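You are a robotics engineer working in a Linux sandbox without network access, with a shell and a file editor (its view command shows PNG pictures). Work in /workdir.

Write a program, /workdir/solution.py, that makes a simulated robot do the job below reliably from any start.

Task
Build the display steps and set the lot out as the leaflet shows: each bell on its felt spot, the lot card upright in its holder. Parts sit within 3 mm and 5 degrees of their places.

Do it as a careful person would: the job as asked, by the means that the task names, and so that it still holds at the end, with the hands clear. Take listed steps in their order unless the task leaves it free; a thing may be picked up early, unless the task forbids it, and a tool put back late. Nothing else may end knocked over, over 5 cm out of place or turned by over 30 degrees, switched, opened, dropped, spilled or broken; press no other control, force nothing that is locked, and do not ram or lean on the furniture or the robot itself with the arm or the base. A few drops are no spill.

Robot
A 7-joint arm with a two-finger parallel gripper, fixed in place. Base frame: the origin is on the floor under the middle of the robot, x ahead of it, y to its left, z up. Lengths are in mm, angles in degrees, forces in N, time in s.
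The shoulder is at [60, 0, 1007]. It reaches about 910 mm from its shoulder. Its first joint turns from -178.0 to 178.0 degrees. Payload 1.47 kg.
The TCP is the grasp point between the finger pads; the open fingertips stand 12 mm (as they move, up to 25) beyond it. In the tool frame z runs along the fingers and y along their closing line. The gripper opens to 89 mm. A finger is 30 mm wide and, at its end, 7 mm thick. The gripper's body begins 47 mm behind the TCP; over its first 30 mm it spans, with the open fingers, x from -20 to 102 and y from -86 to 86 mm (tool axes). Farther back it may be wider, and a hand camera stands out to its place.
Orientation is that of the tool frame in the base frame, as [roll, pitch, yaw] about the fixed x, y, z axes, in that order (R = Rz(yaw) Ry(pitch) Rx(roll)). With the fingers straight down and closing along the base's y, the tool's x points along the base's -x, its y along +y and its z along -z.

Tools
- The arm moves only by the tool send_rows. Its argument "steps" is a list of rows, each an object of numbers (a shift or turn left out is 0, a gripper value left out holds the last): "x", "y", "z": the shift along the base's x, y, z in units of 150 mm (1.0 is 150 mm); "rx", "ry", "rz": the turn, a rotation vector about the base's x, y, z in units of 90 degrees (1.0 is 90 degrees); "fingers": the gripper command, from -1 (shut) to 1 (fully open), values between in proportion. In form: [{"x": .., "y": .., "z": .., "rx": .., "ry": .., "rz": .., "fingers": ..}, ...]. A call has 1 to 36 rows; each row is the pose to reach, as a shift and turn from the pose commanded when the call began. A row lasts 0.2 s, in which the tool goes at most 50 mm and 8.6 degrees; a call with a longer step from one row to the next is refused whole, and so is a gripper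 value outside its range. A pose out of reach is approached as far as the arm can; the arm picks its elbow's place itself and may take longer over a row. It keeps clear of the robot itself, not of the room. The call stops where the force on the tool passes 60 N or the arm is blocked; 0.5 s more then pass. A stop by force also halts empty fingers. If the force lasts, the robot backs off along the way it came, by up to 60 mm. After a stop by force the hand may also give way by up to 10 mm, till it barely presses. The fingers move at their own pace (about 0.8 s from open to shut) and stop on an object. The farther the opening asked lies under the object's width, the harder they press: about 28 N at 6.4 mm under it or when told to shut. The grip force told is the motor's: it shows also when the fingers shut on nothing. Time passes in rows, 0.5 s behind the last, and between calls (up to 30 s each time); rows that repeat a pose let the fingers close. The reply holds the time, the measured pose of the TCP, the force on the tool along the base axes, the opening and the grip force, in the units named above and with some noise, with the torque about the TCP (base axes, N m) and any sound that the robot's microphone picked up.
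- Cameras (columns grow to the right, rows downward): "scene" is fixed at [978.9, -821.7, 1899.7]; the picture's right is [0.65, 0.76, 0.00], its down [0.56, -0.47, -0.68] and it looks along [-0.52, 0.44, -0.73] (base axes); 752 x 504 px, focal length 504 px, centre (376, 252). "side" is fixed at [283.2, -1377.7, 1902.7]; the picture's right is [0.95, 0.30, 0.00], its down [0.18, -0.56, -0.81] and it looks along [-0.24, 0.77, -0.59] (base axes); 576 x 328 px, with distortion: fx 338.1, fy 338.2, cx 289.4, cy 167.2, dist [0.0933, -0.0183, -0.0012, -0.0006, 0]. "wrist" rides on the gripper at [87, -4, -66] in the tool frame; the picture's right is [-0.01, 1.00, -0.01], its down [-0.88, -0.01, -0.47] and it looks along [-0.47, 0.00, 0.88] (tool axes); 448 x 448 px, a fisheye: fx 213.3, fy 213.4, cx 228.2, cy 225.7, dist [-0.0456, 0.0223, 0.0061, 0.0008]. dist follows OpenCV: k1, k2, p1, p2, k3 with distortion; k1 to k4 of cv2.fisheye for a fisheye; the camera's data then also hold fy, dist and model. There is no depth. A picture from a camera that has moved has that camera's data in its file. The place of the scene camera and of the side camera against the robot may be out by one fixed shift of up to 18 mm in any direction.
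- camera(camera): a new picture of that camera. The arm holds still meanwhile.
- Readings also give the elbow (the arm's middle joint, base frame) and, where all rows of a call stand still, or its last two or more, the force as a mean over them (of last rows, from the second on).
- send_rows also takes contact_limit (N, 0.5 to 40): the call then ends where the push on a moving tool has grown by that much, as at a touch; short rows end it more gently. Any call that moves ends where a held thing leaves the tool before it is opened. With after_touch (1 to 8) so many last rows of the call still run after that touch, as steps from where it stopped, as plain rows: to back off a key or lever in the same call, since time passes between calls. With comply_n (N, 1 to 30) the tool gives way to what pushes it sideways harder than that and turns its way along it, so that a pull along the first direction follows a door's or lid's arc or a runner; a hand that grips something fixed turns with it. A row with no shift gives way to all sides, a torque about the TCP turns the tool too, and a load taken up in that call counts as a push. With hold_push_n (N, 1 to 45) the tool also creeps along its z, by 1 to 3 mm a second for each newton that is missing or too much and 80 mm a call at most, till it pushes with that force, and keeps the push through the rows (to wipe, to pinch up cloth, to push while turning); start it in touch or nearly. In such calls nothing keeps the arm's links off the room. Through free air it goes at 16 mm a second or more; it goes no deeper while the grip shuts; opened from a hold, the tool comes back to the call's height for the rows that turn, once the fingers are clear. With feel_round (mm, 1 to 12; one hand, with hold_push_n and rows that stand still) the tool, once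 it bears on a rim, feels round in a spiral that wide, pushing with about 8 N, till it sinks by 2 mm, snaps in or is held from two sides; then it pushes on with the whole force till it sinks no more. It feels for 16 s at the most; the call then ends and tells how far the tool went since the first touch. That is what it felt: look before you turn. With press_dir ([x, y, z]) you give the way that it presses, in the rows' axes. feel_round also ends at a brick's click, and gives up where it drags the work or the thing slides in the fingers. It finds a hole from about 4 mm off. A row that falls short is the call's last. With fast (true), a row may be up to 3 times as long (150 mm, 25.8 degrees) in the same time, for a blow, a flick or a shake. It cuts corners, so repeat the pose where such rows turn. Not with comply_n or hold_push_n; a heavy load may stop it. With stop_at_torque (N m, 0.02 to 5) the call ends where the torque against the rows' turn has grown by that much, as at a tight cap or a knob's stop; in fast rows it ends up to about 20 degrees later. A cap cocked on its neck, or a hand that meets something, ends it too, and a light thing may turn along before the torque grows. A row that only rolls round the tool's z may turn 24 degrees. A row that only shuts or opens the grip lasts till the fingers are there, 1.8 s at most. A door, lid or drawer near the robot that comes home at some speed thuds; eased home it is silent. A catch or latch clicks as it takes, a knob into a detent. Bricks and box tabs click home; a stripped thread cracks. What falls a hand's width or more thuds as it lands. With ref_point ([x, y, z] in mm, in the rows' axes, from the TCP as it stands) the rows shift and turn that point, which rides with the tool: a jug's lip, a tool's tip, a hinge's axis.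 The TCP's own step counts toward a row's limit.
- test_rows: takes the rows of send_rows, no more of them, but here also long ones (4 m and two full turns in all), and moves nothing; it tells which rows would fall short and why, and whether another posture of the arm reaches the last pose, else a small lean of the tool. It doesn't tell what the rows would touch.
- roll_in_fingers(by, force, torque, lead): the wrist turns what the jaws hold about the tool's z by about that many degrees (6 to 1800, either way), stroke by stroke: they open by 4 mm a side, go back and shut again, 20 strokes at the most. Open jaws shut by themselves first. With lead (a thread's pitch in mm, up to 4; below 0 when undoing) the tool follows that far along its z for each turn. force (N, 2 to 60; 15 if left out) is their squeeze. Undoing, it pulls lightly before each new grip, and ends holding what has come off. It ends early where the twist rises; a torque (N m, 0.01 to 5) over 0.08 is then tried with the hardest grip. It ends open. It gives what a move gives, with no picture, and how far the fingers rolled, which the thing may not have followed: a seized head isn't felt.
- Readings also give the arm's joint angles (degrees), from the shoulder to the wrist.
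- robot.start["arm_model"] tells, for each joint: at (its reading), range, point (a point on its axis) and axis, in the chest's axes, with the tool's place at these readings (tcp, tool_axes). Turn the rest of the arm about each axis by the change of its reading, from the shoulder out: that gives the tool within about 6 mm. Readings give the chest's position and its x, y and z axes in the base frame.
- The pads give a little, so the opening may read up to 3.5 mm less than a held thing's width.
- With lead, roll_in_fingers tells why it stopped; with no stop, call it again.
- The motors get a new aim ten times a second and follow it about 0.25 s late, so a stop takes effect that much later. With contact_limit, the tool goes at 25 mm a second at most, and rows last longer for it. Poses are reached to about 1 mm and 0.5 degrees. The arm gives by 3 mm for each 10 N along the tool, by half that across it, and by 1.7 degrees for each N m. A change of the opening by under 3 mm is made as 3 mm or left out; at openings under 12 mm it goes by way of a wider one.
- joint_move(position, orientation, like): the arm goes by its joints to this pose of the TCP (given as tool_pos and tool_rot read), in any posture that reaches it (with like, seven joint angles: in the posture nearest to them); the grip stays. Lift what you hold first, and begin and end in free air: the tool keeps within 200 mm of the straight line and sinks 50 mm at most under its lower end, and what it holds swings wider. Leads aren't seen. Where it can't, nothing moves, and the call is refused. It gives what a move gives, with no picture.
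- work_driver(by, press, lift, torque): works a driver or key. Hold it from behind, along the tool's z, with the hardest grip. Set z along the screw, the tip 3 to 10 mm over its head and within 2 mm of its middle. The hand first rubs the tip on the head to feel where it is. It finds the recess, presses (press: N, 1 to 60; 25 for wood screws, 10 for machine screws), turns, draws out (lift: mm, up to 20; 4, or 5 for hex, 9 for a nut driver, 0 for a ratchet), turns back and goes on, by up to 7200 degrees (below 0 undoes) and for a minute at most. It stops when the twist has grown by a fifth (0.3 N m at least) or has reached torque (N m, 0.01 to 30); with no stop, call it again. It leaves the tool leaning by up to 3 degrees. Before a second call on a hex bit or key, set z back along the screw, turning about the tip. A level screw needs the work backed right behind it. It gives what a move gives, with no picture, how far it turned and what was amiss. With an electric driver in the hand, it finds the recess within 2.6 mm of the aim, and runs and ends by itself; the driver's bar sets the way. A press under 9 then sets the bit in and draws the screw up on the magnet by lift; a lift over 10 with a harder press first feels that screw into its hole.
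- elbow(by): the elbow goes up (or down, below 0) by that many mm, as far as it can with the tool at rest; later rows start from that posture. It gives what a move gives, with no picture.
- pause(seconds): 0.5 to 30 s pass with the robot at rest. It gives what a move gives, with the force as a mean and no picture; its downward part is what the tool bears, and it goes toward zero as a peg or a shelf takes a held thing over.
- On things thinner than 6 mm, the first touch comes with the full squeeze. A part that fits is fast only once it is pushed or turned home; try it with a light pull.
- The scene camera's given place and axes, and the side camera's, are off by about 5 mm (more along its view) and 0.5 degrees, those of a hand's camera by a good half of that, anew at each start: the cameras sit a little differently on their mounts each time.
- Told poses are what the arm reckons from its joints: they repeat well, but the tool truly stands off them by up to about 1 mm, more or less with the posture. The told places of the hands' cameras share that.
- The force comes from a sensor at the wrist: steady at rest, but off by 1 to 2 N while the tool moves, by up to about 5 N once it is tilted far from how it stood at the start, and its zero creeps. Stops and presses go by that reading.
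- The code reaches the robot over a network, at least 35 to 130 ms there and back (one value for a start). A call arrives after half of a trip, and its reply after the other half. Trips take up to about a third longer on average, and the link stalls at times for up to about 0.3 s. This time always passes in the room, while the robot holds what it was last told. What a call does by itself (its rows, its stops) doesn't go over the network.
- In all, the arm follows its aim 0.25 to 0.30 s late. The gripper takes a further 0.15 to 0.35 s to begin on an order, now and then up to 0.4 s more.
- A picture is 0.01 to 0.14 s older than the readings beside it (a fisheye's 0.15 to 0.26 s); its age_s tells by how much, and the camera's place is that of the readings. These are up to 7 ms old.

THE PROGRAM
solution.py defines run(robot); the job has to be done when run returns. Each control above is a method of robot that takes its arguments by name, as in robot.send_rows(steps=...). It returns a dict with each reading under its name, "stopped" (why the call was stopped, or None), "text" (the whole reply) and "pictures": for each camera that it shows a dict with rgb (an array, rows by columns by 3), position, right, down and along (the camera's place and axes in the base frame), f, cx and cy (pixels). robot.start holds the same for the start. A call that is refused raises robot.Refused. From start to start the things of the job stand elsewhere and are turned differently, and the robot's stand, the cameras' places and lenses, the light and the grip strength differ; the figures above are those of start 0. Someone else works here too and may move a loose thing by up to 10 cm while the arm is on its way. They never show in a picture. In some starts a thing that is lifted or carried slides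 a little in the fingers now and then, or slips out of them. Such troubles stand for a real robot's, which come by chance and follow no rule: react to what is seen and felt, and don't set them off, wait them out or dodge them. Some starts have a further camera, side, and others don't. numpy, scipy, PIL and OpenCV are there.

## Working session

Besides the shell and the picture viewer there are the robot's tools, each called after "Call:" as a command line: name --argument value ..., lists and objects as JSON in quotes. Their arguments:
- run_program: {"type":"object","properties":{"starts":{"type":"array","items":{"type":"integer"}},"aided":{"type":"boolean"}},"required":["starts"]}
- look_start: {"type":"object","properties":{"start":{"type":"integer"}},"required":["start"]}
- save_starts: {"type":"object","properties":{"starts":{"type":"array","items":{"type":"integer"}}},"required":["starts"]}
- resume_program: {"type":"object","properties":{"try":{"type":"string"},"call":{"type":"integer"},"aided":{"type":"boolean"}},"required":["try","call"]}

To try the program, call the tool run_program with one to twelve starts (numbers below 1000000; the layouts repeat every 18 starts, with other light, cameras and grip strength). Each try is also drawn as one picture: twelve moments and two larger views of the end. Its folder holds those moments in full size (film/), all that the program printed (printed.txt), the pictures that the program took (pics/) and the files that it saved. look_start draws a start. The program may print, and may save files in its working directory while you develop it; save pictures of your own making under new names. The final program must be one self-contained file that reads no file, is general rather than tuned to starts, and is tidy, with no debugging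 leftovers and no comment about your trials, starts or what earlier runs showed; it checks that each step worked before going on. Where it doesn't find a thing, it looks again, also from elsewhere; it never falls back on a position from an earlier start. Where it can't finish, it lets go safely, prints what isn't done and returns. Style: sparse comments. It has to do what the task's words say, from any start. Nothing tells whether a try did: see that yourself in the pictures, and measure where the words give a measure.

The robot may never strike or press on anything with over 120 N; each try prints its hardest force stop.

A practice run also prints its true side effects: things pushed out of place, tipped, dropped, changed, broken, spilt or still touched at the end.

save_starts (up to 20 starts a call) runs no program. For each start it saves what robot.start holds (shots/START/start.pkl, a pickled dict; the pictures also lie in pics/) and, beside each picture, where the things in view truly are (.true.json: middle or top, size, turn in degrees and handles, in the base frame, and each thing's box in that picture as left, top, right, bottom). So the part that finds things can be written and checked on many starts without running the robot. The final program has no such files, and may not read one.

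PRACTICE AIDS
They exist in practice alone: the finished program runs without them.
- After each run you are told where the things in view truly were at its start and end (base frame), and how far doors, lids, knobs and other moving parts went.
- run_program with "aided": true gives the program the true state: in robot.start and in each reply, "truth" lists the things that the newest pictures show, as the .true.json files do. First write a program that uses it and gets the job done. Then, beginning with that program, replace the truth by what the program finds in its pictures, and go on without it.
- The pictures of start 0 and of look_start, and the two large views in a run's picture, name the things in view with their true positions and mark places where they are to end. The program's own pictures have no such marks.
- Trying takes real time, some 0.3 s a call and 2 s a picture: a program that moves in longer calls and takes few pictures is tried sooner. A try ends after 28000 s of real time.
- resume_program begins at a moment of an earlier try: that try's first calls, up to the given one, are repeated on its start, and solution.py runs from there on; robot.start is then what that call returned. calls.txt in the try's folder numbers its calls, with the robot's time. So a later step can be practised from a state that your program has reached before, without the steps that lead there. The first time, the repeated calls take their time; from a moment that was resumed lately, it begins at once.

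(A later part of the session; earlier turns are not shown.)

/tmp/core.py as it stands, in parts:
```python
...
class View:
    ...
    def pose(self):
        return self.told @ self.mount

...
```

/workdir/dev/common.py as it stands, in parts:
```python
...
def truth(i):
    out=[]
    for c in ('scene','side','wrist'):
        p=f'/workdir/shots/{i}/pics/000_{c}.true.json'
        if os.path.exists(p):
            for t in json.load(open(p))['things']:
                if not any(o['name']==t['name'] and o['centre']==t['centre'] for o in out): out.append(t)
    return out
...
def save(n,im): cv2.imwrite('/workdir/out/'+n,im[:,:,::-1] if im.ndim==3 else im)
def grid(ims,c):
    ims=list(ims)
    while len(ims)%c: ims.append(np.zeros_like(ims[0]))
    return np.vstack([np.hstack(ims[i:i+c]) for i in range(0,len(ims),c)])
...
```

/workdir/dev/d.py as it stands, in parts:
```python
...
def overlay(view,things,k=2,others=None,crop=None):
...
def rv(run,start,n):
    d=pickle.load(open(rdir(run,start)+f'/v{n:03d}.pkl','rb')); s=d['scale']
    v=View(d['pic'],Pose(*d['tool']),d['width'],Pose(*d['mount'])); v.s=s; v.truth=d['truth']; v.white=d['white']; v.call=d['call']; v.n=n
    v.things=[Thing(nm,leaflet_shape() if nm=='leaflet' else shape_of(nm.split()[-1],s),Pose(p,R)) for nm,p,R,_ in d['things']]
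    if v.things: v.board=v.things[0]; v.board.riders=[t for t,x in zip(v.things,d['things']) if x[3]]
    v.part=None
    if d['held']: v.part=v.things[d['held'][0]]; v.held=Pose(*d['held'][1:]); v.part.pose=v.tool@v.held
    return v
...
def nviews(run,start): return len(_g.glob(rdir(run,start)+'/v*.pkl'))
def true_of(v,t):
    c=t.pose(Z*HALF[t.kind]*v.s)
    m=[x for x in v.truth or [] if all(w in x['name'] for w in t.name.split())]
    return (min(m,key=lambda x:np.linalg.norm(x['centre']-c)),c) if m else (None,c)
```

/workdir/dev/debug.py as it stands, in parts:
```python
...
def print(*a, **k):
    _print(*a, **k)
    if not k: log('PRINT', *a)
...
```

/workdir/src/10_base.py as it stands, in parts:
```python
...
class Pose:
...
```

Call:
run_program --starts '[1,3,5,6,9,11,12,13,14,15,16,17]' --aided true

```text
start 1: the program ran to its end; ended at 932 s after 748 calls; force stops 0; side effects: none; picture: runs/013_start1/film.png
truly, at the start (base frame, mm): display board middle [581.0, 91.0, 758.0], turned -68.0 degrees; stepped cheek middle [784.0, -128.0, 808.0], turned -156.0 degrees; stepped cheek middle [825.0, -109.0, 808.0], turned -156.0 degrees; slotted brace middle [465.0, 473.0, 775.0], turned 136.0 degrees; display tread middle [336.0, 340.0, 763.0], turned 137.0 degrees; display tread middle [376.0, 387.0, 763.0], turned 136.0 degrees; display tread middle [425.0, 438.0, 763.0], turned 133.0 degrees; brass knob bell middle [711.0, -200.0, 772.0], turned 66.0 degrees; nickel knob bell middle [605.0, -97.0, 772.0], turned 69.0 degrees; copper knob bell middle [668.0, -227.0, 772.0], turned -33.0 degrees; blue enamel bell middle [731.0, -141.0, 781.0], turned 35.0 degrees; red enamel bell middle [626.0, -149.0, 781.0], turned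 137.0 degrees; green enamel bell middle [667.0, -126.0, 781.0], turned -34.0 degrees; tall nickel bell middle [705.0, -43.0, 791.0], turned -51.0 degrees; tall copper bell middle [698.0, -263.0, 791.0], turned 54.0 degrees; tall brass bell middle [785.0, -245.0, 791.0], turned -123.0 degrees
truly, at the end (base frame, mm): display board middle [581.0, 91.0, 758.0], turned -68.0 degrees; stepped cheek middle [630.0, 25.0, 806.0], turned -68.0 degrees; stepped cheek middle [570.0, 173.0, 806.0], turned -68.0 degrees; slotted brace middle [664.0, 125.0, 828.0], turned -68.0 degrees; display tread middle [550.0, 80.0, 792.0], turned -68.0 degrees; display tread middle [600.0, 99.0, 824.0], turned -68.0 degrees; display tread middle [650.0, 119.0, 857.0], turned -68.0 degrees; brass knob bell middle [532.0, 124.0, 817.0], turned 114.0 degrees; nickel knob bell middle [550.0, 79.0, 817.0], turned -59.0 degrees; copper knob bell middle [570.0, 34.0, 817.0], turned -173.0 degrees; blue enamel bell middle [581.0, 145.0, 858.0], turned -138.0 degrees; red enamel bell middle [601.0, 99.0, 858.0], turned -21.0 degrees; green enamel bell middle [617.0, 52.0, 858.0], turned -177.0 degrees; tall nickel bell middle [633.0, 165.0, 901.0], turned 13.0 degrees; tall copper bell middle [649.0, 119.0, 901.0], turned 32.0 degrees; tall brass bell middle [668.0, 74.0, 901.0], turned -162.0 degrees
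Trying again: the card is not where it was
Trying again: there is no way to grip the card
The steps are built and the lot is set out.

start 3: the program ran to its end; ended at 742 s after 612 calls; force stops 0; side effects: none; picture: runs/013_start3/film.png
truly, at the start (base frame, mm): display board middle [456.0, 367.0, 753.0], turned -97.0 degrees; stepped cheek middle [723.0, 209.0, 801.0], turned -133.0 degrees; stepped cheek middle [754.0, 241.0, 801.0], turned -133.0 degrees; slotted brace middle [245.0, 627.0, 769.0], turned 137.0 degrees; display tread middle [113.0, 491.0, 758.0], turned 137.0 degrees; display tread middle [160.0, 541.0, 758.0], turned 137.0 degrees; display tread middle [208.0, 583.0, 758.0], turned 137.0 degrees; brass knob bell middle [694.0, 35.0, 767.0], turned -34.0 degrees; nickel knob bell middle [563.0, 141.0, 767.0], turned 7.0 degrees; copper knob bell middle [651.0, 75.0, 767.0], turned -160.0 degrees; blue enamel bell middle [679.0, 116.0, 775.0], turned 90.0 degrees; red enamel bell middle [610.0, 108.0, 775.0], turned -38.0 degrees; green enamel bell middle [758.0, 92.0, 775.0], turned -131.0 degrees; tall nickel bell middle [614.0, 169.0, 785.0], turned -115.0 degrees; tall copper bell middle [670.0, 175.0, 785.0], turned -174.0 degrees; tall brass bell middle [633.0, 226.0, 785.0], turned 36.0 degrees
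truly, at the end (base frame, mm): display board middle [456.0, 367.0, 753.0], turned -97.0 degrees; stepped cheek middle [486.0, 442.0, 799.0], turned -97.0 degrees; stepped cheek middle [467.0, 287.0, 799.0], turned -97.0 degrees; slotted brace middle [542.0, 356.0, 821.0], turned 83.0 degrees; display tread middle [425.0, 371.0, 786.0], turned 83.0 degrees; display tread middle [476.0, 365.0, 817.0], turned 83.0 degrees; display tread middle [528.0, 358.0, 849.0], turned 83.0 degrees; brass knob bell middle [431.0, 419.0, 810.0], turned 138.0 degrees; nickel knob bell middle [425.0, 371.0, 810.0], turned 165.0 degrees; copper knob bell middle [418.0, 323.0, 810.0], turned 12.0 degrees; blue enamel bell middle [481.0, 413.0, 850.0], turned -112.0 degrees; red enamel bell middle [477.0, 365.0, 850.0], turned 119.0 degrees; green enamel bell middle [470.0, 317.0, 850.0], turned 27.0 degrees; tall nickel bell middle [534.0, 407.0, 892.0], turned -107.0 degrees; tall copper bell middle [528.0, 358.0, 892.0], turned -121.0 degrees; tall brass bell middle [522.0, 311.0, 892.0], turned 73.0 degrees
The steps are built and the lot is set out.

start 5: the program ran to its end; ended at 796 s after 643 calls; force stops 0; side effects: none; picture: runs/013_start5/film.png
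truly, at the start (base frame, mm): display board middle [477.0, 245.0, 747.0], turned 123.0 degrees; stepped cheek middle [701.0, 19.0, 799.0], turned -132.0 degrees; stepped cheek middle [733.0, 55.0, 799.0], turned -132.0 degrees; slotted brace middle [300.0, 594.0, 764.0], turned 137.0 degrees; display tread middle [159.0, 450.0, 752.0], turned -39.0 degrees; display tread middle [209.0, 503.0, 752.0], turned 137.0 degrees; display tread middle [259.0, 557.0, 752.0], turned 137.0 degrees; brass knob bell middle [715.0, -49.0, 762.0], turned 114.0 degrees; nickel knob bell middle [674.0, -78.0, 762.0], turned -128.0 degrees; copper knob bell middle [605.0, 41.0, 762.0], turned 30.0 degrees; blue enamel bell middle [589.0, -7.0, 771.0], turned -153.0 degrees; red enamel bell middle [522.0, -50.0, 771.0], turned 103.0 degrees; green enamel bell middle [756.0, -78.0, 771.0], turned 25.0 degrees; tall nickel bell middle [646.0, -157.0, 781.0], turned -77.0 degrees; tall copper bell middle [566.0, -70.0, 781.0], turned 124.0 degrees; tall brass bell middle [656.0, 0.0, 781.0], turned -153.0 degrees
truly, at the end (base frame, mm): display board middle [478.0, 246.0, 747.0], turned 123.0 degrees; stepped cheek middle [504.0, 165.0, 797.0], turned 123.0 degrees; stepped cheek middle [414.0, 304.0, 797.0], turned 123.0 degrees; slotted brace middle [400.0, 196.0, 819.0], turned -57.0 degrees; display tread middle [507.0, 265.0, 782.0], turned 123.0 degrees; display tread middle [460.0, 235.0, 815.0], turned -57.0 degrees; display tread middle [413.0, 205.0, 849.0], turned -57.0 degrees; brass knob bell middle [534.0, 221.0, 808.0], turned 131.0 degrees; nickel knob bell middle [506.0, 264.0, 808.0], turned -95.0 degrees; copper knob bell middle [479.0, 308.0, 808.0], turned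 63.0 degrees; blue enamel bell middle [488.0, 192.0, 851.0], turned -106.0 degrees; red enamel bell middle [460.0, 234.0, 851.0], turned 136.0 degrees; green enamel bell middle [433.0, 278.0, 851.0], turned 58.0 degrees; tall nickel bell middle [442.0, 161.0, 895.0], turned -44.0 degrees; tall copper bell middle [413.0, 204.0, 895.0], turned 112.0 degrees; tall brass bell middle [385.0, 248.0, 895.0], turned -60.0 degrees
The steps are built and the lot is set out.

start 6: the program ran to its end; ended at 818 s after 649 calls; force stops 0; side effects: none; picture: runs/013_start6/film.png
truly, at the start (base frame, mm): display board middle [373.0, 304.0, 745.0], turned 11.0 degrees; stepped cheek middle [672.0, 220.0, 794.0], turned -121.0 degrees; stepped cheek middle [695.0, 259.0, 794.0], turned -121.0 degrees; slotted brace middle [179.0, 654.0, 761.0], turned 147.0 degrees; display tread middle [70.0, 497.0, 750.0], turned 142.0 degrees; display tread middle [108.0, 555.0, 750.0], turned 147.0 degrees; display tread middle [141.0, 608.0, 750.0], turned 147.0 degrees; brass knob bell middle [517.0, 126.0, 759.0], turned -140.0 degrees; nickel knob bell middle [660.0, 39.0, 759.0], turned 3.0 degrees; copper knob bell middle [681.0, 95.0, 759.0], turned -119.0 degrees; blue enamel bell middle [560.0, 104.0, 768.0], turned 63.0 degrees; red enamel bell middle [587.0, 171.0, 768.0], turned -92.0 degrees; green enamel bell middle [729.0, 148.0, 768.0], turned -94.0 degrees; tall nickel bell middle [614.0, 68.0, 778.0], turned 68.0 degrees; tall copper bell middle [637.0, 186.0, 778.0], turned -153.0 degrees; tall brass bell middle [558.0, 236.0, 778.0], turned -128.0 degrees
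truly, at the end (base frame, mm): display board middle [373.0, 304.0, 745.0], turned 11.0 degrees; stepped cheek middle [292.0, 310.0, 792.0], turned 11.0 degrees; stepped cheek middle [446.0, 339.0, 792.0], turned 11.0 degrees; slotted brace middle [357.0, 391.0, 814.0], turned 11.0 degrees; display tread middle [379.0, 273.0, 778.0], turned 11.0 degrees; display tread middle [370.0, 324.0, 810.0], turned 11.0 degrees; display tread middle [360.0, 377.0, 842.0], turned 11.0 degrees; brass knob bell middle [332.0, 264.0, 803.0], turned 126.0 degrees; nickel knob bell middle [378.0, 273.0, 803.0], turned -76.0 degrees; copper knob bell middle [426.0, 282.0, 803.0], turned 147.0 degrees; blue enamel bell middle [321.0, 315.0, 844.0], turned -16.0 degrees; red enamel bell middle [368.0, 324.0, 844.0], turned -126.0 degrees; green enamel bell middle [417.0, 333.0, 844.0], turned 173.0 degrees; tall nickel bell middle [312.0, 369.0, 885.0], turned 124.0 degrees; tall copper bell middle [359.0, 377.0, 885.0], turned -127.0 degrees; tall brass bell middle [407.0, 385.0, 885.0], turned -117.0 degrees
Trying again: the arm was stopped on its way
The steps are built and the lot is set out.

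start 9: the program ran to its end; ended at 945 s after 735 calls; force stops 0; side effects: none; picture: runs/013_start9/film.png
truly, at the start (base frame, mm): display board middle [528.0, 132.0, 748.0], turned 46.0 degrees; stepped cheek middle [784.0, -62.0, 796.0], turned -145.0 degrees; stepped cheek middle [821.0, -37.0, 796.0], turned -145.0 degrees; slotted brace middle [374.0, 516.0, 764.0], turned 148.0 degrees; display tread middle [263.0, 355.0, 753.0], turned 148.0 degrees; display tread middle [306.0, 416.0, 753.0], turned 148.0 degrees; display tread middle [351.0, 473.0, 753.0], turned 143.0 degrees; brass knob bell middle [777.0, -188.0, 762.0], turned -63.0 degrees; nickel knob bell middle [663.0, -73.0, 762.0], turned -8.0 degrees; copper knob bell middle [615.0, -60.0, 762.0], turned -147.0 degrees; blue enamel bell middle [690.0, -32.0, 770.0], turned -109.0 degrees; red enamel bell middle [674.0, -176.0, 770.0], turned 70.0 degrees; green enamel bell middle [641.0, -112.0, 770.0], turned 134.0 degrees; tall nickel bell middle [728.0, -146.0, 780.0], turned 87.0 degrees; tall copper bell middle [732.0, -76.0, 780.0], turned -139.0 degrees; tall brass bell middle [714.0, -227.0, 780.0], turned -9.0 degrees
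truly, at the end (base frame, mm): display board middle [528.0, 132.0, 748.0], turned 46.0 degrees; stepped cheek middle [459.0, 90.0, 794.0], turned 46.0 degrees; stepped cheek middle [568.0, 202.0, 794.0], turned 46.0 degrees; slotted brace middle [465.0, 192.0, 816.0], turned 46.0 degrees; display tread middle [477.0, 182.0, 843.0], turned 46.0 degrees; display tread middle [552.0, 111.0, 780.0], turned 46.0 degrees; display tread middle [514.0, 146.0, 812.0], turned 46.0 degrees; brass knob bell middle [516.0, 75.0, 805.0], turned -52.0 degrees; nickel knob bell middle [551.0, 110.0, 805.0], turned -53.0 degrees; copper knob bell middle [584.0, 145.0, 805.0], turned 169.0 degrees; blue enamel bell middle [481.0, 111.0, 845.0], turned -168.0 degrees; red enamel bell middle [512.0, 147.0, 845.0], turned 41.0 degrees; green enamel bell middle [548.0, 181.0, 845.0], turned 45.0 degrees; tall nickel bell middle [443.0, 147.0, 887.0], turned 133.0 degrees; tall copper bell middle [476.0, 182.0, 887.0], turned -112.0 degrees; tall brass bell middle [509.0, 216.0, 887.0], turned 41.0 degrees
Trying again: the arm was stopped on its way
Trying again: the arm was stopped on its way
Trying again: the arm was stopped on its way
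Trying again: there is no way to grip the card
Trying again: there is no way to grip the card
Trying again: there is no way to grip the card
Trying again: there is no way to grip the card
Trying again: the fingers missed the card
Stopped because the card could not be set in its place. Not done: card.

start 11: the program ran to its end; ended at 840 s after 640 calls; force stops 0; side effects: none; picture: runs/013_start11/film.png
truly, at the start (base frame, mm): display board middle [435.0, 352.0, 755.0], turned -23.0 degrees; stepped cheek middle [736.0, 273.0, 808.0], turned -123.0 degrees; stepped cheek middle [761.0, 313.0, 808.0], turned -123.0 degrees; slotted brace middle [241.0, 675.0, 773.0], turned 154.0 degrees; display tread middle [147.0, 495.0, 761.0], turned 157.0 degrees; display tread middle [179.0, 561.0, 761.0], turned 154.0 degrees; display tread middle [212.0, 627.0, 761.0], turned 154.0 degrees; brass knob bell middle [616.0, 154.0, 770.0], turned 133.0 degrees; nickel knob bell middle [687.0, 135.0, 770.0], turned 128.0 degrees; copper knob bell middle [620.0, 215.0, 770.0], turned -143.0 degrees; blue enamel bell middle [773.0, 194.0, 780.0], turned -139.0 degrees; red enamel bell middle [734.0, 83.0, 780.0], turned 61.0 degrees; green enamel bell middle [566.0, 184.0, 780.0], turned -154.0 degrees; tall nickel bell middle [632.0, 266.0, 790.0], turned 81.0 degrees; tall copper bell middle [701.0, 250.0, 790.0], turned 103.0 degrees; tall brass bell middle [713.0, 183.0, 790.0], turned 17.0 degrees
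truly, at the end (base frame, mm): display board middle [435.0, 352.0, 755.0], turned -23.0 degrees; stepped cheek middle [366.0, 405.0, 806.0], turned -23.0 degrees; stepped cheek middle [520.0, 340.0, 806.0], turned -23.0 degrees; slotted brace middle [471.0, 439.0, 829.0], turned -23.0 degrees; display tread middle [421.0, 321.0, 791.0], turned -22.0 degrees; display tread middle [443.0, 373.0, 825.0], turned -23.0 degrees; display tread middle [465.0, 424.0, 858.0], turned -23.0 degrees; brass knob bell middle [374.0, 342.0, 817.0], turned 6.0 degrees; nickel knob bell middle [421.0, 322.0, 817.0], turned 1.0 degrees; copper knob bell middle [469.0, 302.0, 817.0], turned 89.0 degrees; blue enamel bell middle [395.0, 393.0, 860.0], turned -132.0 degrees; red enamel bell middle [443.0, 372.0, 860.0], turned -53.0 degrees; green enamel bell middle [491.0, 352.0, 860.0], turned 78.0 degrees; tall nickel bell middle [418.0, 443.0, 905.0], turned 103.0 degrees; tall copper bell middle [464.0, 422.0, 905.0], turned 65.0 degrees; tall brass bell middle [512.0, 403.0, 905.0], turned 13.0 degrees
Trying again: the arm was stopped on its way
The steps are built and the lot is set out.

start 12: the program ran to its end; ended at 861 s after 727 calls; force stops 0; side effects: none; picture: runs/013_start12/film.png
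truly, at the start (base frame, mm): display board middle [435.0, 165.0, 761.0], turned -125.0 degrees; stepped cheek middle [687.0, -1.0, 812.0], turned -132.0 degrees; stepped cheek middle [718.0, 34.0, 812.0], turned -132.0 degrees; slotted brace middle [382.0, 506.0, 778.0], turned 108.0 degrees; display tread middle [195.0, 449.0, 767.0], turned -69.0 degrees; display tread middle [262.0, 471.0, 767.0], turned 108.0 degrees; display tread middle [338.0, 490.0, 767.0], turned 107.0 degrees; brass knob bell middle [667.0, -55.0, 776.0], turned 113.0 degrees; nickel knob bell middle [526.0, -71.0, 776.0], turned -158.0 degrees; copper knob bell middle [666.0, -169.0, 776.0], turned -22.0 degrees; blue enamel bell middle [558.0, -104.0, 785.0], turned -69.0 degrees; red enamel bell middle [579.0, -29.0, 785.0], turned 63.0 degrees; green enamel bell middle [725.0, -92.0, 785.0], turned -42.0 degrees; tall nickel bell middle [620.0, -150.0, 795.0], turned 166.0 degrees; tall copper bell middle [656.0, -104.0, 795.0], turned 112.0 degrees; tall brass bell middle [569.0, 27.0, 795.0], turned 145.0 degrees
truly, at the end (base frame, mm): display board middle [436.0, 166.0, 761.0], turned -125.0 degrees; stepped cheek middle [500.0, 220.0, 810.0], turned -125.0 degrees; stepped cheek middle [408.0, 88.0, 810.0], turned -125.0 degrees; slotted brace middle [511.0, 114.0, 832.0], turned 55.0 degrees; display tread middle [410.0, 185.0, 795.0], turned -125.0 degrees; display tread middle [453.0, 154.0, 828.0], turned 55.0 degrees; display tread middle [498.0, 123.0, 861.0], turned 55.0 degrees; brass knob bell middle [439.0, 225.0, 821.0], turned -102.0 degrees; nickel knob bell middle [410.0, 184.0, 821.0], turned 2.0 degrees; copper knob bell middle [380.0, 144.0, 821.0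], turned 137.0 degrees; blue enamel bell middle [482.0, 195.0, 863.0], turned 106.0 degrees; red enamel bell middle [454.0, 154.0, 863.0], turned -157.0 degrees; green enamel bell middle [426.0, 112.0, 863.0], turned 118.0 degrees; tall nickel bell middle [526.0, 164.0, 905.0], turned 173.0 degrees; tall copper bell middle [497.0, 123.0, 905.0], turned 152.0 degrees; tall brass bell middle [468.0, 81.0, 905.0], turned 170.0 degrees
Trying again: the card did not go in
Trying again: there is no way to grip the card
Trying again: a move was refused (it found no way there; nothing moved)
Trying again: a move was refused (it found no way there; nothing moved)
Trying again: a move was refused (it found no way there; nothing moved)
Trying again: a move was refused (it found no way there; nothing moved)
Trying again: a move was refused (it found no way there; nothing moved)
Stopped because the card could not be set in its place. Not done: card.

start 13: the program ran to its end; ended at 856 s after 719 calls; force stops 0; side effects: none; picture: runs/013_start13/film.png
truly, at the start (base frame, mm): display board middle [532.0, 232.0, 758.0], turned -147.0 degrees; stepped cheek middle [783.0, 71.0, 809.0], turned -123.0 degrees; stepped cheek middle [809.0, 111.0, 809.0], turned -123.0 degrees; slotted brace middle [427.0, 616.0, 775.0], turned 127.0 degrees; display tread middle [265.0, 498.0, 763.0], turned 127.0 degrees; display tread middle [333.0, 533.0, 763.0], turned 127.0 degrees; display tread middle [384.0, 594.0, 763.0], turned 129.0 degrees; brass knob bell middle [637.0, -26.0, 773.0], turned -43.0 degrees; nickel knob bell middle [669.0, -58.0, 773.0], turned 22.0 degrees; copper knob bell middle [689.0, 27.0, 773.0], turned 38.0 degrees; blue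 enamel bell middle [728.0, -87.0, 782.0], turned -152.0 degrees; red enamel bell middle [784.0, -131.0, 782.0], turned 166.0 degrees; green enamel bell middle [773.0, -24.0, 782.0], turned -21.0 degrees; tall nickel bell middle [823.0, -27.0, 792.0], turned 163.0 degrees; tall copper bell middle [743.0, 43.0, 792.0], turned 86.0 degrees; tall brass bell middle [678.0, 82.0, 792.0], turned 10.0 degrees
truly, at the end (base frame, mm): display board middle [532.0, 232.0, 758.0], turned -147.0 degrees; stepped cheek middle [613.0, 259.0, 807.0], turned -147.0 degrees; stepped cheek middle [474.0, 169.0, 807.0], turned -147.0 degrees; slotted brace middle [582.0, 155.0, 830.0], turned 33.0 degrees; display tread middle [514.0, 260.0, 793.0], turned 33.0 degrees; display tread middle [544.0, 214.0, 826.0], turned 33.0 degrees; display tread middle [574.0, 168.0, 860.0], turned 33.0 degrees; brass knob bell middle [556.0, 289.0, 819.0], turned 111.0 degrees; nickel knob bell middle [514.0, 260.0, 819.0], turned 140.0 degrees; copper knob bell middle [471.0, 233.0, 819.0], turned 161.0 degrees; blue enamel bell middle [586.0, 243.0, 861.0], turned 4.0 degrees; red enamel bell middle [543.0, 214.0, 861.0], turned 168.0 degrees; green enamel bell middle [501.0, 188.0, 861.0], turned 102.0 degrees; tall nickel bell middle [617.0, 196.0, 905.0], turned -178.0 degrees; tall copper bell middle [573.0, 168.0, 905.0], turned 104.0 degrees; tall brass bell middle [531.0, 140.0, 905.0], turned 12.0 degrees
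Trying again: the blue enamel is not where it was
Trying again: the card did not go in
The steps are built and the lot is set out.

start 14: the program ran to its end; ended at 877 s after 715 calls; force stops 0; side effects: none; picture: runs/013_start14/film.png
truly, at the start (base frame, mm): display board middle [483.0, 297.0, 743.0], turned 140.0 degrees; stepped cheek middle [735.0, 132.0, 794.0], turned -121.0 degrees; stepped cheek middle [759.0, 172.0, 794.0], turned -121.0 degrees; slotted brace middle [275.0, 589.0, 760.0], turned 147.0 degrees; display tread middle [172.0, 417.0, 748.0], turned -28.0 degrees; display tread middle [202.0, 485.0, 748.0], turned 147.0 degrees; display tread middle [241.0, 546.0, 748.0], turned 147.0 degrees; brass knob bell middle [732.0, 10.0, 757.0], turned -125.0 degrees; nickel knob bell middle [718.0, -50.0, 757.0], turned -104.0 degrees; copper knob bell middle [562.0, 49.0, 757.0], turned 46.0 degrees; blue enamel bell middle [682.0, -8.0, 767.0], turned 124.0 degrees; red enamel bell middle [645.0, 84.0, 767.0], turned -22.0 degrees; green enamel bell middle [621.0, 16.0, 767.0], turned 164.0 degrees; tall nickel bell middle [775.0, 36.0, 777.0], turned 52.0 degrees; tall copper bell middle [612.0, 126.0, 777.0], turned 128.0 degrees; tall brass bell middle [695.0, 62.0, 777.0], turned 130.0 degrees
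truly, at the end (base frame, mm): display board middle [483.0, 297.0, 743.0], turned 141.0 degrees; stepped cheek middle [533.0, 228.0, 792.0], turned 141.0 degrees; stepped cheek middle [406.0, 332.0, 792.0], turned 141.0 degrees; slotted brace middle [425.0, 226.0, 815.0], turned -39.0 degrees; display tread middle [505.0, 323.0, 777.0], turned 141.0 degrees; display tread middle [470.0, 281.0, 811.0], turned -39.0 degrees; display tread middle [435.0, 239.0, 844.0], turned -39.0 degrees; brass knob bell middle [543.0, 290.0, 803.0], turned -74.0 degrees; nickel knob bell middle [505.0, 323.0, 803.0], turned -54.0 degrees; copper knob bell middle [613.0, 51.0, 746.0], turned 103.0 degrees; blue enamel bell middle [510.0, 249.0, 846.0], turned 174.0 degrees; red enamel bell middle [469.0, 281.0, 846.0], turned 13.0 degrees; green enamel bell middle [430.0, 312.0, 846.0], turned -146.0 degrees; tall nickel bell middle [473.0, 206.0, 889.0], turned 72.0 degrees; tall copper bell middle [435.0, 239.0, 889.0], turned 136.0 degrees; tall brass bell middle [395.0, 271.0, 889.0], turned 120.0 degrees
Trying again: the arm was stopped on its way
Trying again: the copper knob is not where it was
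Trying again: the copper knob is not where it was
Trying again: there is no way to grip the copper knob
Trying again: the copper knob is not where it was
Stopped because the copper knob was not found. Not done: copper knob, card.

start 15: the program ran to its end; ended at 743 s after 605 calls; force stops 0; side effects: none; picture: runs/013_start15/film.png
truly, at the start (base frame, mm): display board middle [531.0, 158.0, 758.0], turned 77.0 degrees; stepped cheek middle [738.0, -46.0, 808.0], turned -128.0 degrees; stepped cheek middle [766.0, -10.0, 808.0], turned -128.0 degrees; slotted brace middle [398.0, 498.0, 774.0], turned 140.0 degrees; display tread middle [270.0, 352.0, 763.0], turned 140.0 degrees; display tread middle [315.0, 406.0, 763.0], turned -41.0 degrees; display tread middle [360.0, 460.0, 763.0], turned 140.0 degrees; brass knob bell middle [714.0, -127.0, 772.0], turned -75.0 degrees; nickel knob bell middle [554.0, -102.0, 772.0], turned -164.0 degrees; copper knob bell middle [728.0, -198.0, 772.0], turned 109.0 degrees; blue enamel bell middle [616.0, -99.0, 781.0], turned 136.0 degrees; red enamel bell middle [780.0, -149.0, 781.0], turned 85.0 degrees; green enamel bell middle [680.0, -181.0, 781.0], turned -39.0 degrees; tall nickel bell middle [635.0, -150.0, 791.0], turned 130.0 degrees; tall copper bell middle [629.0, -38.0, 791.0], turned 142.0 degrees; tall brass bell middle [687.0, -65.0, 791.0], turned 103.0 degrees
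truly, at the end (base frame, mm): display board middle [531.0, 158.0, 758.0], turned 77.0 degrees; stepped cheek middle [493.0, 86.0, 806.0], turned 76.0 degrees; stepped cheek middle [530.0, 241.0, 806.0], turned 76.0 degrees; slotted brace middle [445.0, 180.0, 828.0], turned 76.0 degrees; display tread middle [563.0, 151.0, 792.0], turned 76.0 degrees; display tread middle [512.0, 164.0, 824.0], turned -103.0 degrees; display tread middle [460.0, 176.0, 856.0], turned 77.0 degrees; brass knob bell middle [551.0, 104.0, 817.0], turned -74.0 degrees; nickel knob bell middle [563.0, 150.0, 817.0], turned -162.0 degrees; copper knob bell middle [574.0, 200.0, 817.0], turned 110.0 degrees; blue enamel bell middle [501.0, 115.0, 858.0], turned 137.0 degrees; red enamel bell middle [511.0, 163.0, 858.0], turned -138.0 degrees; green enamel bell middle [523.0, 211.0, 858.0], turned -41.0 degrees; tall nickel bell middle [448.0, 127.0, 900.0], turned -178.0 degrees; tall copper bell middle [459.0, 175.0, 900.0], turned -171.0 degrees; tall brass bell middle [472.0, 223.0, 900.0], turned 149.0 degrees
The steps are built and the lot is set out.

start 16: the program ran to its end; ended at 865 s after 721 calls; force stops 0; side effects: none; picture: runs/013_start16/film.png
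truly, at the start (base frame, mm): display board middle [449.0, 229.0, 760.0], turned -131.0 degrees; stepped cheek middle [744.0, 154.0, 809.0], turned -120.0 degrees; stepped cheek middle [767.0, 193.0, 809.0], turned -120.0 degrees; slotted brace middle [283.0, 595.0, 776.0], turned 141.0 degrees; display tread middle [175.0, 446.0, 765.0], turned 140.0 degrees; display tread middle [203.0, 504.0, 765.0], turned 141.0 degrees; display tread middle [246.0, 557.0, 765.0], turned 141.0 degrees; brass knob bell middle [656.0, 60.0, 774.0], turned -51.0 degrees; nickel knob bell middle [705.0, 19.0, 774.0], turned -135.0 degrees; copper knob bell middle [609.0, 73.0, 774.0], turned -58.0 degrees; blue enamel bell middle [643.0, 109.0, 783.0], turned -136.0 degrees; red enamel bell middle [701.0, 63.0, 783.0], turned 43.0 degrees; green enamel bell middle [756.0, -17.0, 783.0], turned -66.0 degrees; tall nickel bell middle [711.0, 112.0, 793.0], turned 30.0 degrees; tall copper bell middle [636.0, 177.0, 793.0], turned 62.0 degrees; tall brass bell middle [780.0, 66.0, 793.0], turned 172.0 degrees
truly, at the end (base frame, mm): display board middle [400.0, 279.0, 760.0], turned -130.0 degrees; stepped cheek middle [465.0, 325.0, 807.0], turned -130.0 degrees; stepped cheek middle [364.0, 206.0, 807.0], turned -130.0 degrees; slotted brace middle [466.0, 222.0, 828.0], turned 49.0 degrees; display tread middle [375.0, 299.0, 793.0], turned 50.0 degrees; display tread middle [415.0, 265.0, 825.0], turned 50.0 degrees; display tread middle [455.0, 232.0, 856.0], turned 50.0 degrees; brass knob bell middle [407.0, 336.0, 818.0], turned 89.0 degrees; nickel knob bell middle [375.0, 299.0, 818.0], turned 5.0 degrees; copper knob bell middle [344.0, 262.0, 818.0], turned 66.0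 degrees; blue enamel bell middle [444.0, 303.0, 858.0], turned -11.0 degrees; red enamel bell middle [414.0, 265.0, 858.0], turned -177.0 degrees; green enamel bell middle [382.0, 227.0, 858.0], turned 75.0 degrees; tall nickel bell middle [485.0, 270.0, 899.0], turned 20.0 degrees; tall copper bell middle [453.0, 233.0, 899.0], turned 81.0 degrees; tall brass bell middle [424.0, 196.0, 899.0], turned -153.0 degrees
The steps are built and the lot is set out.

start 17: the program ran to its end; ended at 864 s after 671 calls; force stops 0; side effects: none; picture: runs/013_start17/film.png
truly, at the start (base frame, mm): display board middle [483.0, 278.0, 747.0], turned 158.0 degrees; stepped cheek middle [736.0, 116.0, 796.0], turned -135.0 degrees; stepped cheek middle [768.0, 148.0, 796.0], turned -135.0 degrees; slotted brace middle [360.0, 634.0, 763.0], turned 128.0 degrees; display tread middle [205.0, 520.0, 752.0], turned 128.0 degrees; display tread middle [260.0, 562.0, 752.0], turned 128.0 degrees; display tread middle [315.0, 605.0, 752.0], turned 128.0 degrees; brass knob bell middle [767.0, 33.0, 761.0], turned 109.0 degrees; nickel knob bell middle [641.0, 77.0, 761.0], turned -58.0 degrees; copper knob bell middle [641.0, -9.0, 761.0], turned 134.0 degrees; blue enamel bell middle [602.0, 29.0, 770.0], turned -71.0 degrees; red enamel bell middle [578.0, 91.0, 770.0], turned 151.0 degrees; green enamel bell middle [680.0, -49.0, 770.0], turned 39.0 degrees; tall nickel bell middle [703.0, 39.0, 780.0], turned -46.0 degrees; tall copper bell middle [608.0, 136.0, 780.0], turned -174.0 degrees; tall brass bell middle [694.0, 104.0, 780.0], turned 104.0 degrees
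truly, at the end (base frame, mm): display board middle [483.0, 278.0, 747.0], turned 158.0 degrees; stepped cheek middle [549.0, 228.0, 795.0], turned 158.0 degrees; stepped cheek middle [402.0, 288.0, 795.0], turned 158.0 degrees; slotted brace middle [450.0, 195.0, 816.0], turned -22.0 degrees; display tread middle [495.0, 307.0, 780.0], turned -22.0 degrees; display tread middle [475.0, 259.0, 812.0], turned -22.0 degrees; display tread middle [456.0, 209.0, 845.0], turned -22.0 degrees; brass knob bell middle [540.0, 289.0, 805.0], turned 176.0 degrees; nickel knob bell middle [494.0, 307.0, 805.0], turned 10.0 degrees; copper knob bell middle [449.0, 326.0, 805.0], turned -159.0 degrees; blue enamel bell middle [521.0, 241.0, 846.0], turned -4.0 degrees; red enamel bell middle [475.0, 256.0, 846.0], turned -112.0 degrees; green enamel bell middle [430.0, 276.0, 846.0], turned 105.0 degrees; tall nickel bell middle [500.0, 191.0, 889.0], turned 9.0 degrees; tall copper bell middle [455.0, 210.0, 889.0], turned -137.0 degrees; tall brass bell middle [409.0, 228.0, 889.0], turned 96.0 degrees
Trying again: the arm was stopped on its way
The steps are built and the lot is set out.
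```

```bash
cd /workdir/dev && python3 rep.py 13 10; grep -h STOPPED ../runs/013_*/log.txt
```

```text
1 OK ch24s br2s tr1s tr1s ta2 en3s | worst 1.6 nickel tall | low 0.61 v120 board 
     c253 bump6.1 
     c663 the card is not where it was 
     c679 there is no way to grip the card
3 OK ch4 en1s en1s kn2 kn2s | worst 1.4 copper knob | low 0.67 v128 card
5 OK br8 ca5 | worst 1.4 green enamel | low 0.59 v138 brass tall
6 OK br2 en0 en2s en3 kn2s | worst 1.6 nickel tall | low 0.61 v143 brass tall 
     c194 bump6.2 
     c393 stopped in row 5: the held thing left the tool; the commanded pose is now the measured one 
     c393 heard: thud 
     c393 the arm was stopped on its way
9 FAIL br2s tr0 ta0 en1s en1s ca0 | worst 0  | low 0.61 v160 card 
     c159 bump7.1 
     c164 stopped in row 4: the held thing left the tool; the commanded pose is now the measured one 
     c164 the arm was stopped on its way 
     c255 bump6.6 
     c355 stopped in row 1: the held thing left the tool; the commanded pose is now the measured one 
     c355 the arm was stopped on its way 
     c623 stopped in row 10: the held thing left the tool; the commanded pose is now the measured one 
     c623 the arm was stopped on its way 
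     c642 there is no way to grip the card 
     c659 there is no way to grip the card
11 OK ch1s br2s tr1s ta2s ca0 | worst 1.6 copper tall | low 0.67 v140 brass tall 
     c569 stopped in row 4: the held thing left the tool; the commanded pose is now the measured one 
     c569 the arm was stopped on its way
12 FAIL ta2 en1s en3s kn1s ca26 | worst 1.3 green enamel | low 0.55 v146 copper tall 
     c673 the card did not go in 
     c709 sits3 card False 0.65 [ 1.1 -0.6 0. ] 5.81 
     c709 there is no way to grip the card 
     c713 a move was refused (it found no way there; nothing moved) 
     c716 a move was refused (it found no way there; nothing moved) 
     c719 a move was refused (it found no way there; nothing moved) 
     c722 a move was refused (it found no way there; nothing moved) 
     c725 a move was refused (it found no way there; nothing moved) 
     c726 Stopped because the card could not be set in its place. Not done: card.
13 OK tr1s tr1s en2s en1s kn1s ca26 | worst 1.4 blue enamel | low 0.59 v130 card 
     c347 the blue enamel is not where it was 
     c681 the card did not go in
14 FAIL ch3 br2 tr1s en1s en2 kn3s kn0 | worst 0  | low 0.67 v20 cheek 
     c168 bump6.1 
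     c544 stopped in row 4: the held thing left the tool; the commanded pose is now the measured one 
     c544 heard: thud 
     c544 the arm was stopped on its way 
     c576 the copper knob is not where it was 
     c605 the copper knob is not where it was 
     c629 there is no way to grip the copper knob 
     c660 the copper knob is not where it was 
     c713 Stopped because the copper knob was not found. Not done: copper knob, card.
15 OK ch1s ch2 en2s | worst 1.4 copper tall | low 0.62 v134 copper knob
16 OK ta2 en3s en2s kn3s ca20 | worst 1.9 blue enamel | low 0.53 v22 cheek
17 OK br0 br7 tr1s tr1s ta2 en3s en2s kn1s kn3s | worst 1.9 red enamel | low 0.61 v13 cheek 
     c126 stopped in row 3: the held thing left the tool; the commanded pose is now the measured one 
     c126 the arm was stopped on its way
 747.2 c569 STOPPED stopped in row 4: the held thing left the tool; the commanded pose is now the measured one
 664.1 c544 STOPPED stopped in row 4: the held thing left the tool; the commanded pose is now the measured one
 188.1 c126 STOPPED stopped in row 3: the held thing left the tool; the commanded pose is now the measured one
 499.3 c393 STOPPED stopped in row 5: the held thing left the tool; the commanded pose is now the measured one
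 240.5 c164 STOPPED stopped in row 4: the held thing left the tool; the commanded pose is now the measured one
 466.4 c355 STOPPED stopped in row 1: the held thing left the tool; the commanded pose is now the measured one
 801.1 c623 STOPPED stopped in row 10: the held thing left the tool; the commanded pose is now the measured one
```

```bash
cd /workdir/dev && grep "red enamel" ../runs/013_start17/log.txt | grep -v spot | cut -c8-; grep "blue enamel" ../runs/013_start16/log.txt | grep -v spot| cut -c8-; python3 - <<'E'
from d import *
v=rv(13,17,nviews(13,17)-1); print(v.truth[5])
E
```

```text
c428   confirm v95 red enamel True 0.83 [-0.08 -0.54  0.  ] 0.00
c431   confirm v96 red enamel True 0.74 [0.1  0.08 0.  ] -0.00
c436 pick red enamel w 0.34 lean 0 side 0 [-1.  -0.1 -0.4]
c442   held v98 red enamel 0.75 [ 0.  -0.1  0.4] [-0.  -0.3  0. ] w 11.20 lag [ 0.16 -0.06] 
c446   held v99 red enamel 0.82 [ 0.  -0.2  0.3] [-0.   2.9  0. ] w 11.20 lag [-0.44  0.46] SLID
c448 touch red enamel [ 0.7 -0.2 10.9] 
c450   held v100 red enamel 0.72 [-0.  -0.3  0.3] [-0.   2.8  0. ] w 11.20 lag [-1.1 -0.5] SLID
c453 touch red enamel [ 0.  1. 10.] 
c455   held v101 red enamel 0.73 [ 0.  -0.4  0.3] [-0.   2.8 -0. ] w 11.20 lag [-0.6 -1.5] SLID
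c458 touch red enamel [-0.5 -0.6  9.7] 
c460   held v102 red enamel 0.72 [ 0.5 -0.3  0.5] [-0.   2.8 -0. ] w 11.20 lag [0.1 0.1] SLID
c465   confirm v103 red enamel True 0.76 [-0.53 -1.76  0.  ] -0.00
c465 sits1 red enamel True 0.76 [-0.2  1.8  0. ] 0.00
c669   confirm v146 red enamel True 0.84 [-0.31 -1.89 -0.02] 0.01
c669 sits3 red enamel True 0.84 [-0.4  1.9 -0. ] 0.00
c376   confirm v89 blue enamel True 0.73 [-0.07 -0.41 -0.  ] -0.00
c379   confirm v90 blue enamel True 0.70 [-0.01  0.06 -0.01] -0.00
c384 pick blue enamel w 0.56 lean 0 side 0 [-1.6  0.2 -0.3]
c390   held v92 blue enamel 0.75 [ 0.  -0.3 -0.1] [-0.  -0.1 -0. ] w 11.20 lag [0.08 0.34] 
c394   held v93 blue enamel 0.63 [ 0.  -0.5 -0.3] [-0.  -0.2 -0. ] w 11.20 lag [ 0.39 -0.2 ] 
c396 touch blue enamel [0.1 0.7 9.4] 
c398   held v94 blue enamel 0.64 [-0.  -0.2 -0.3] [-0.   0.1 -0. ] w 11.20 lag [ 0.  -0.1] 
c402   confirm v95 blue enamel True 0.82 [-1.36  0.65  0.  ] 0.00
c402 sits1 blue enamel True 0.82 [ 0.4 -1.5  0. ] 0.00
c719   confirm v154 blue enamel True 0.71 [-1.69  0.8  -0.01] 0.01
c719 sits3 blue enamel True 0.71 [ 0.5 -1.8 -0. ] 0.00
{'name': 'display tread', 'centre': [475.0, 259.0, 812.0], 'size': [189.0, 49.0, 9.0], 'yaw': -22.0, 'tilt': 0, 'foot_top_z': [808.0, 817.0]}
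```

```bash
cd /workdir/dev && cat > t19.py <<'E'
from d import *
ims=[]
for st,ns in ((17,(98,99,100,102)),(16,(92,93,94,95))):
    for n in ns:
        v=rv(13,st,n); w=rv(13,st,n+1)
        if v.part is None: p=[t for t in v.things if t.name=='blue enamel'][0]
        else:
            p=v.part
            if w.part: p.pose=v.tool@w.held
        t,c=true_of(v,p); f=Pose(R=v.tool.R)
        print(st,n,(t['centre']-c)@v.tool.R,t['tilt'],p.pose.tilt)
        ims.append(overlay(v,[p],4,v.things,(390,500)))
save('a.png',grid(ims,4))
E
python3 t19.py
```

```text
17 98 [ 0.91 -0.05  0.27] 0 0.49221825982191714
17 99 [-0.43  0.52 -0.16] 0 3.327658109744929
17 100 [ 0.59  0.48 -0.54] 3 0.09654866863732599
17 102 [ 0.26  1.2  -0.88] 3 0.14851000625194052
16 92 [ 2.04 -0.06 -1.55] 0 0.14876370166893466
16 93 [ 1.6  -0.21 -1.54] 0 0.22690058603118307
16 94 [ 1.17 -0.11 -1.34] 0 0.22690058603118307
16 95 [ 2.35 -0.67 -0.76] 0 0.00011459665254114654
```

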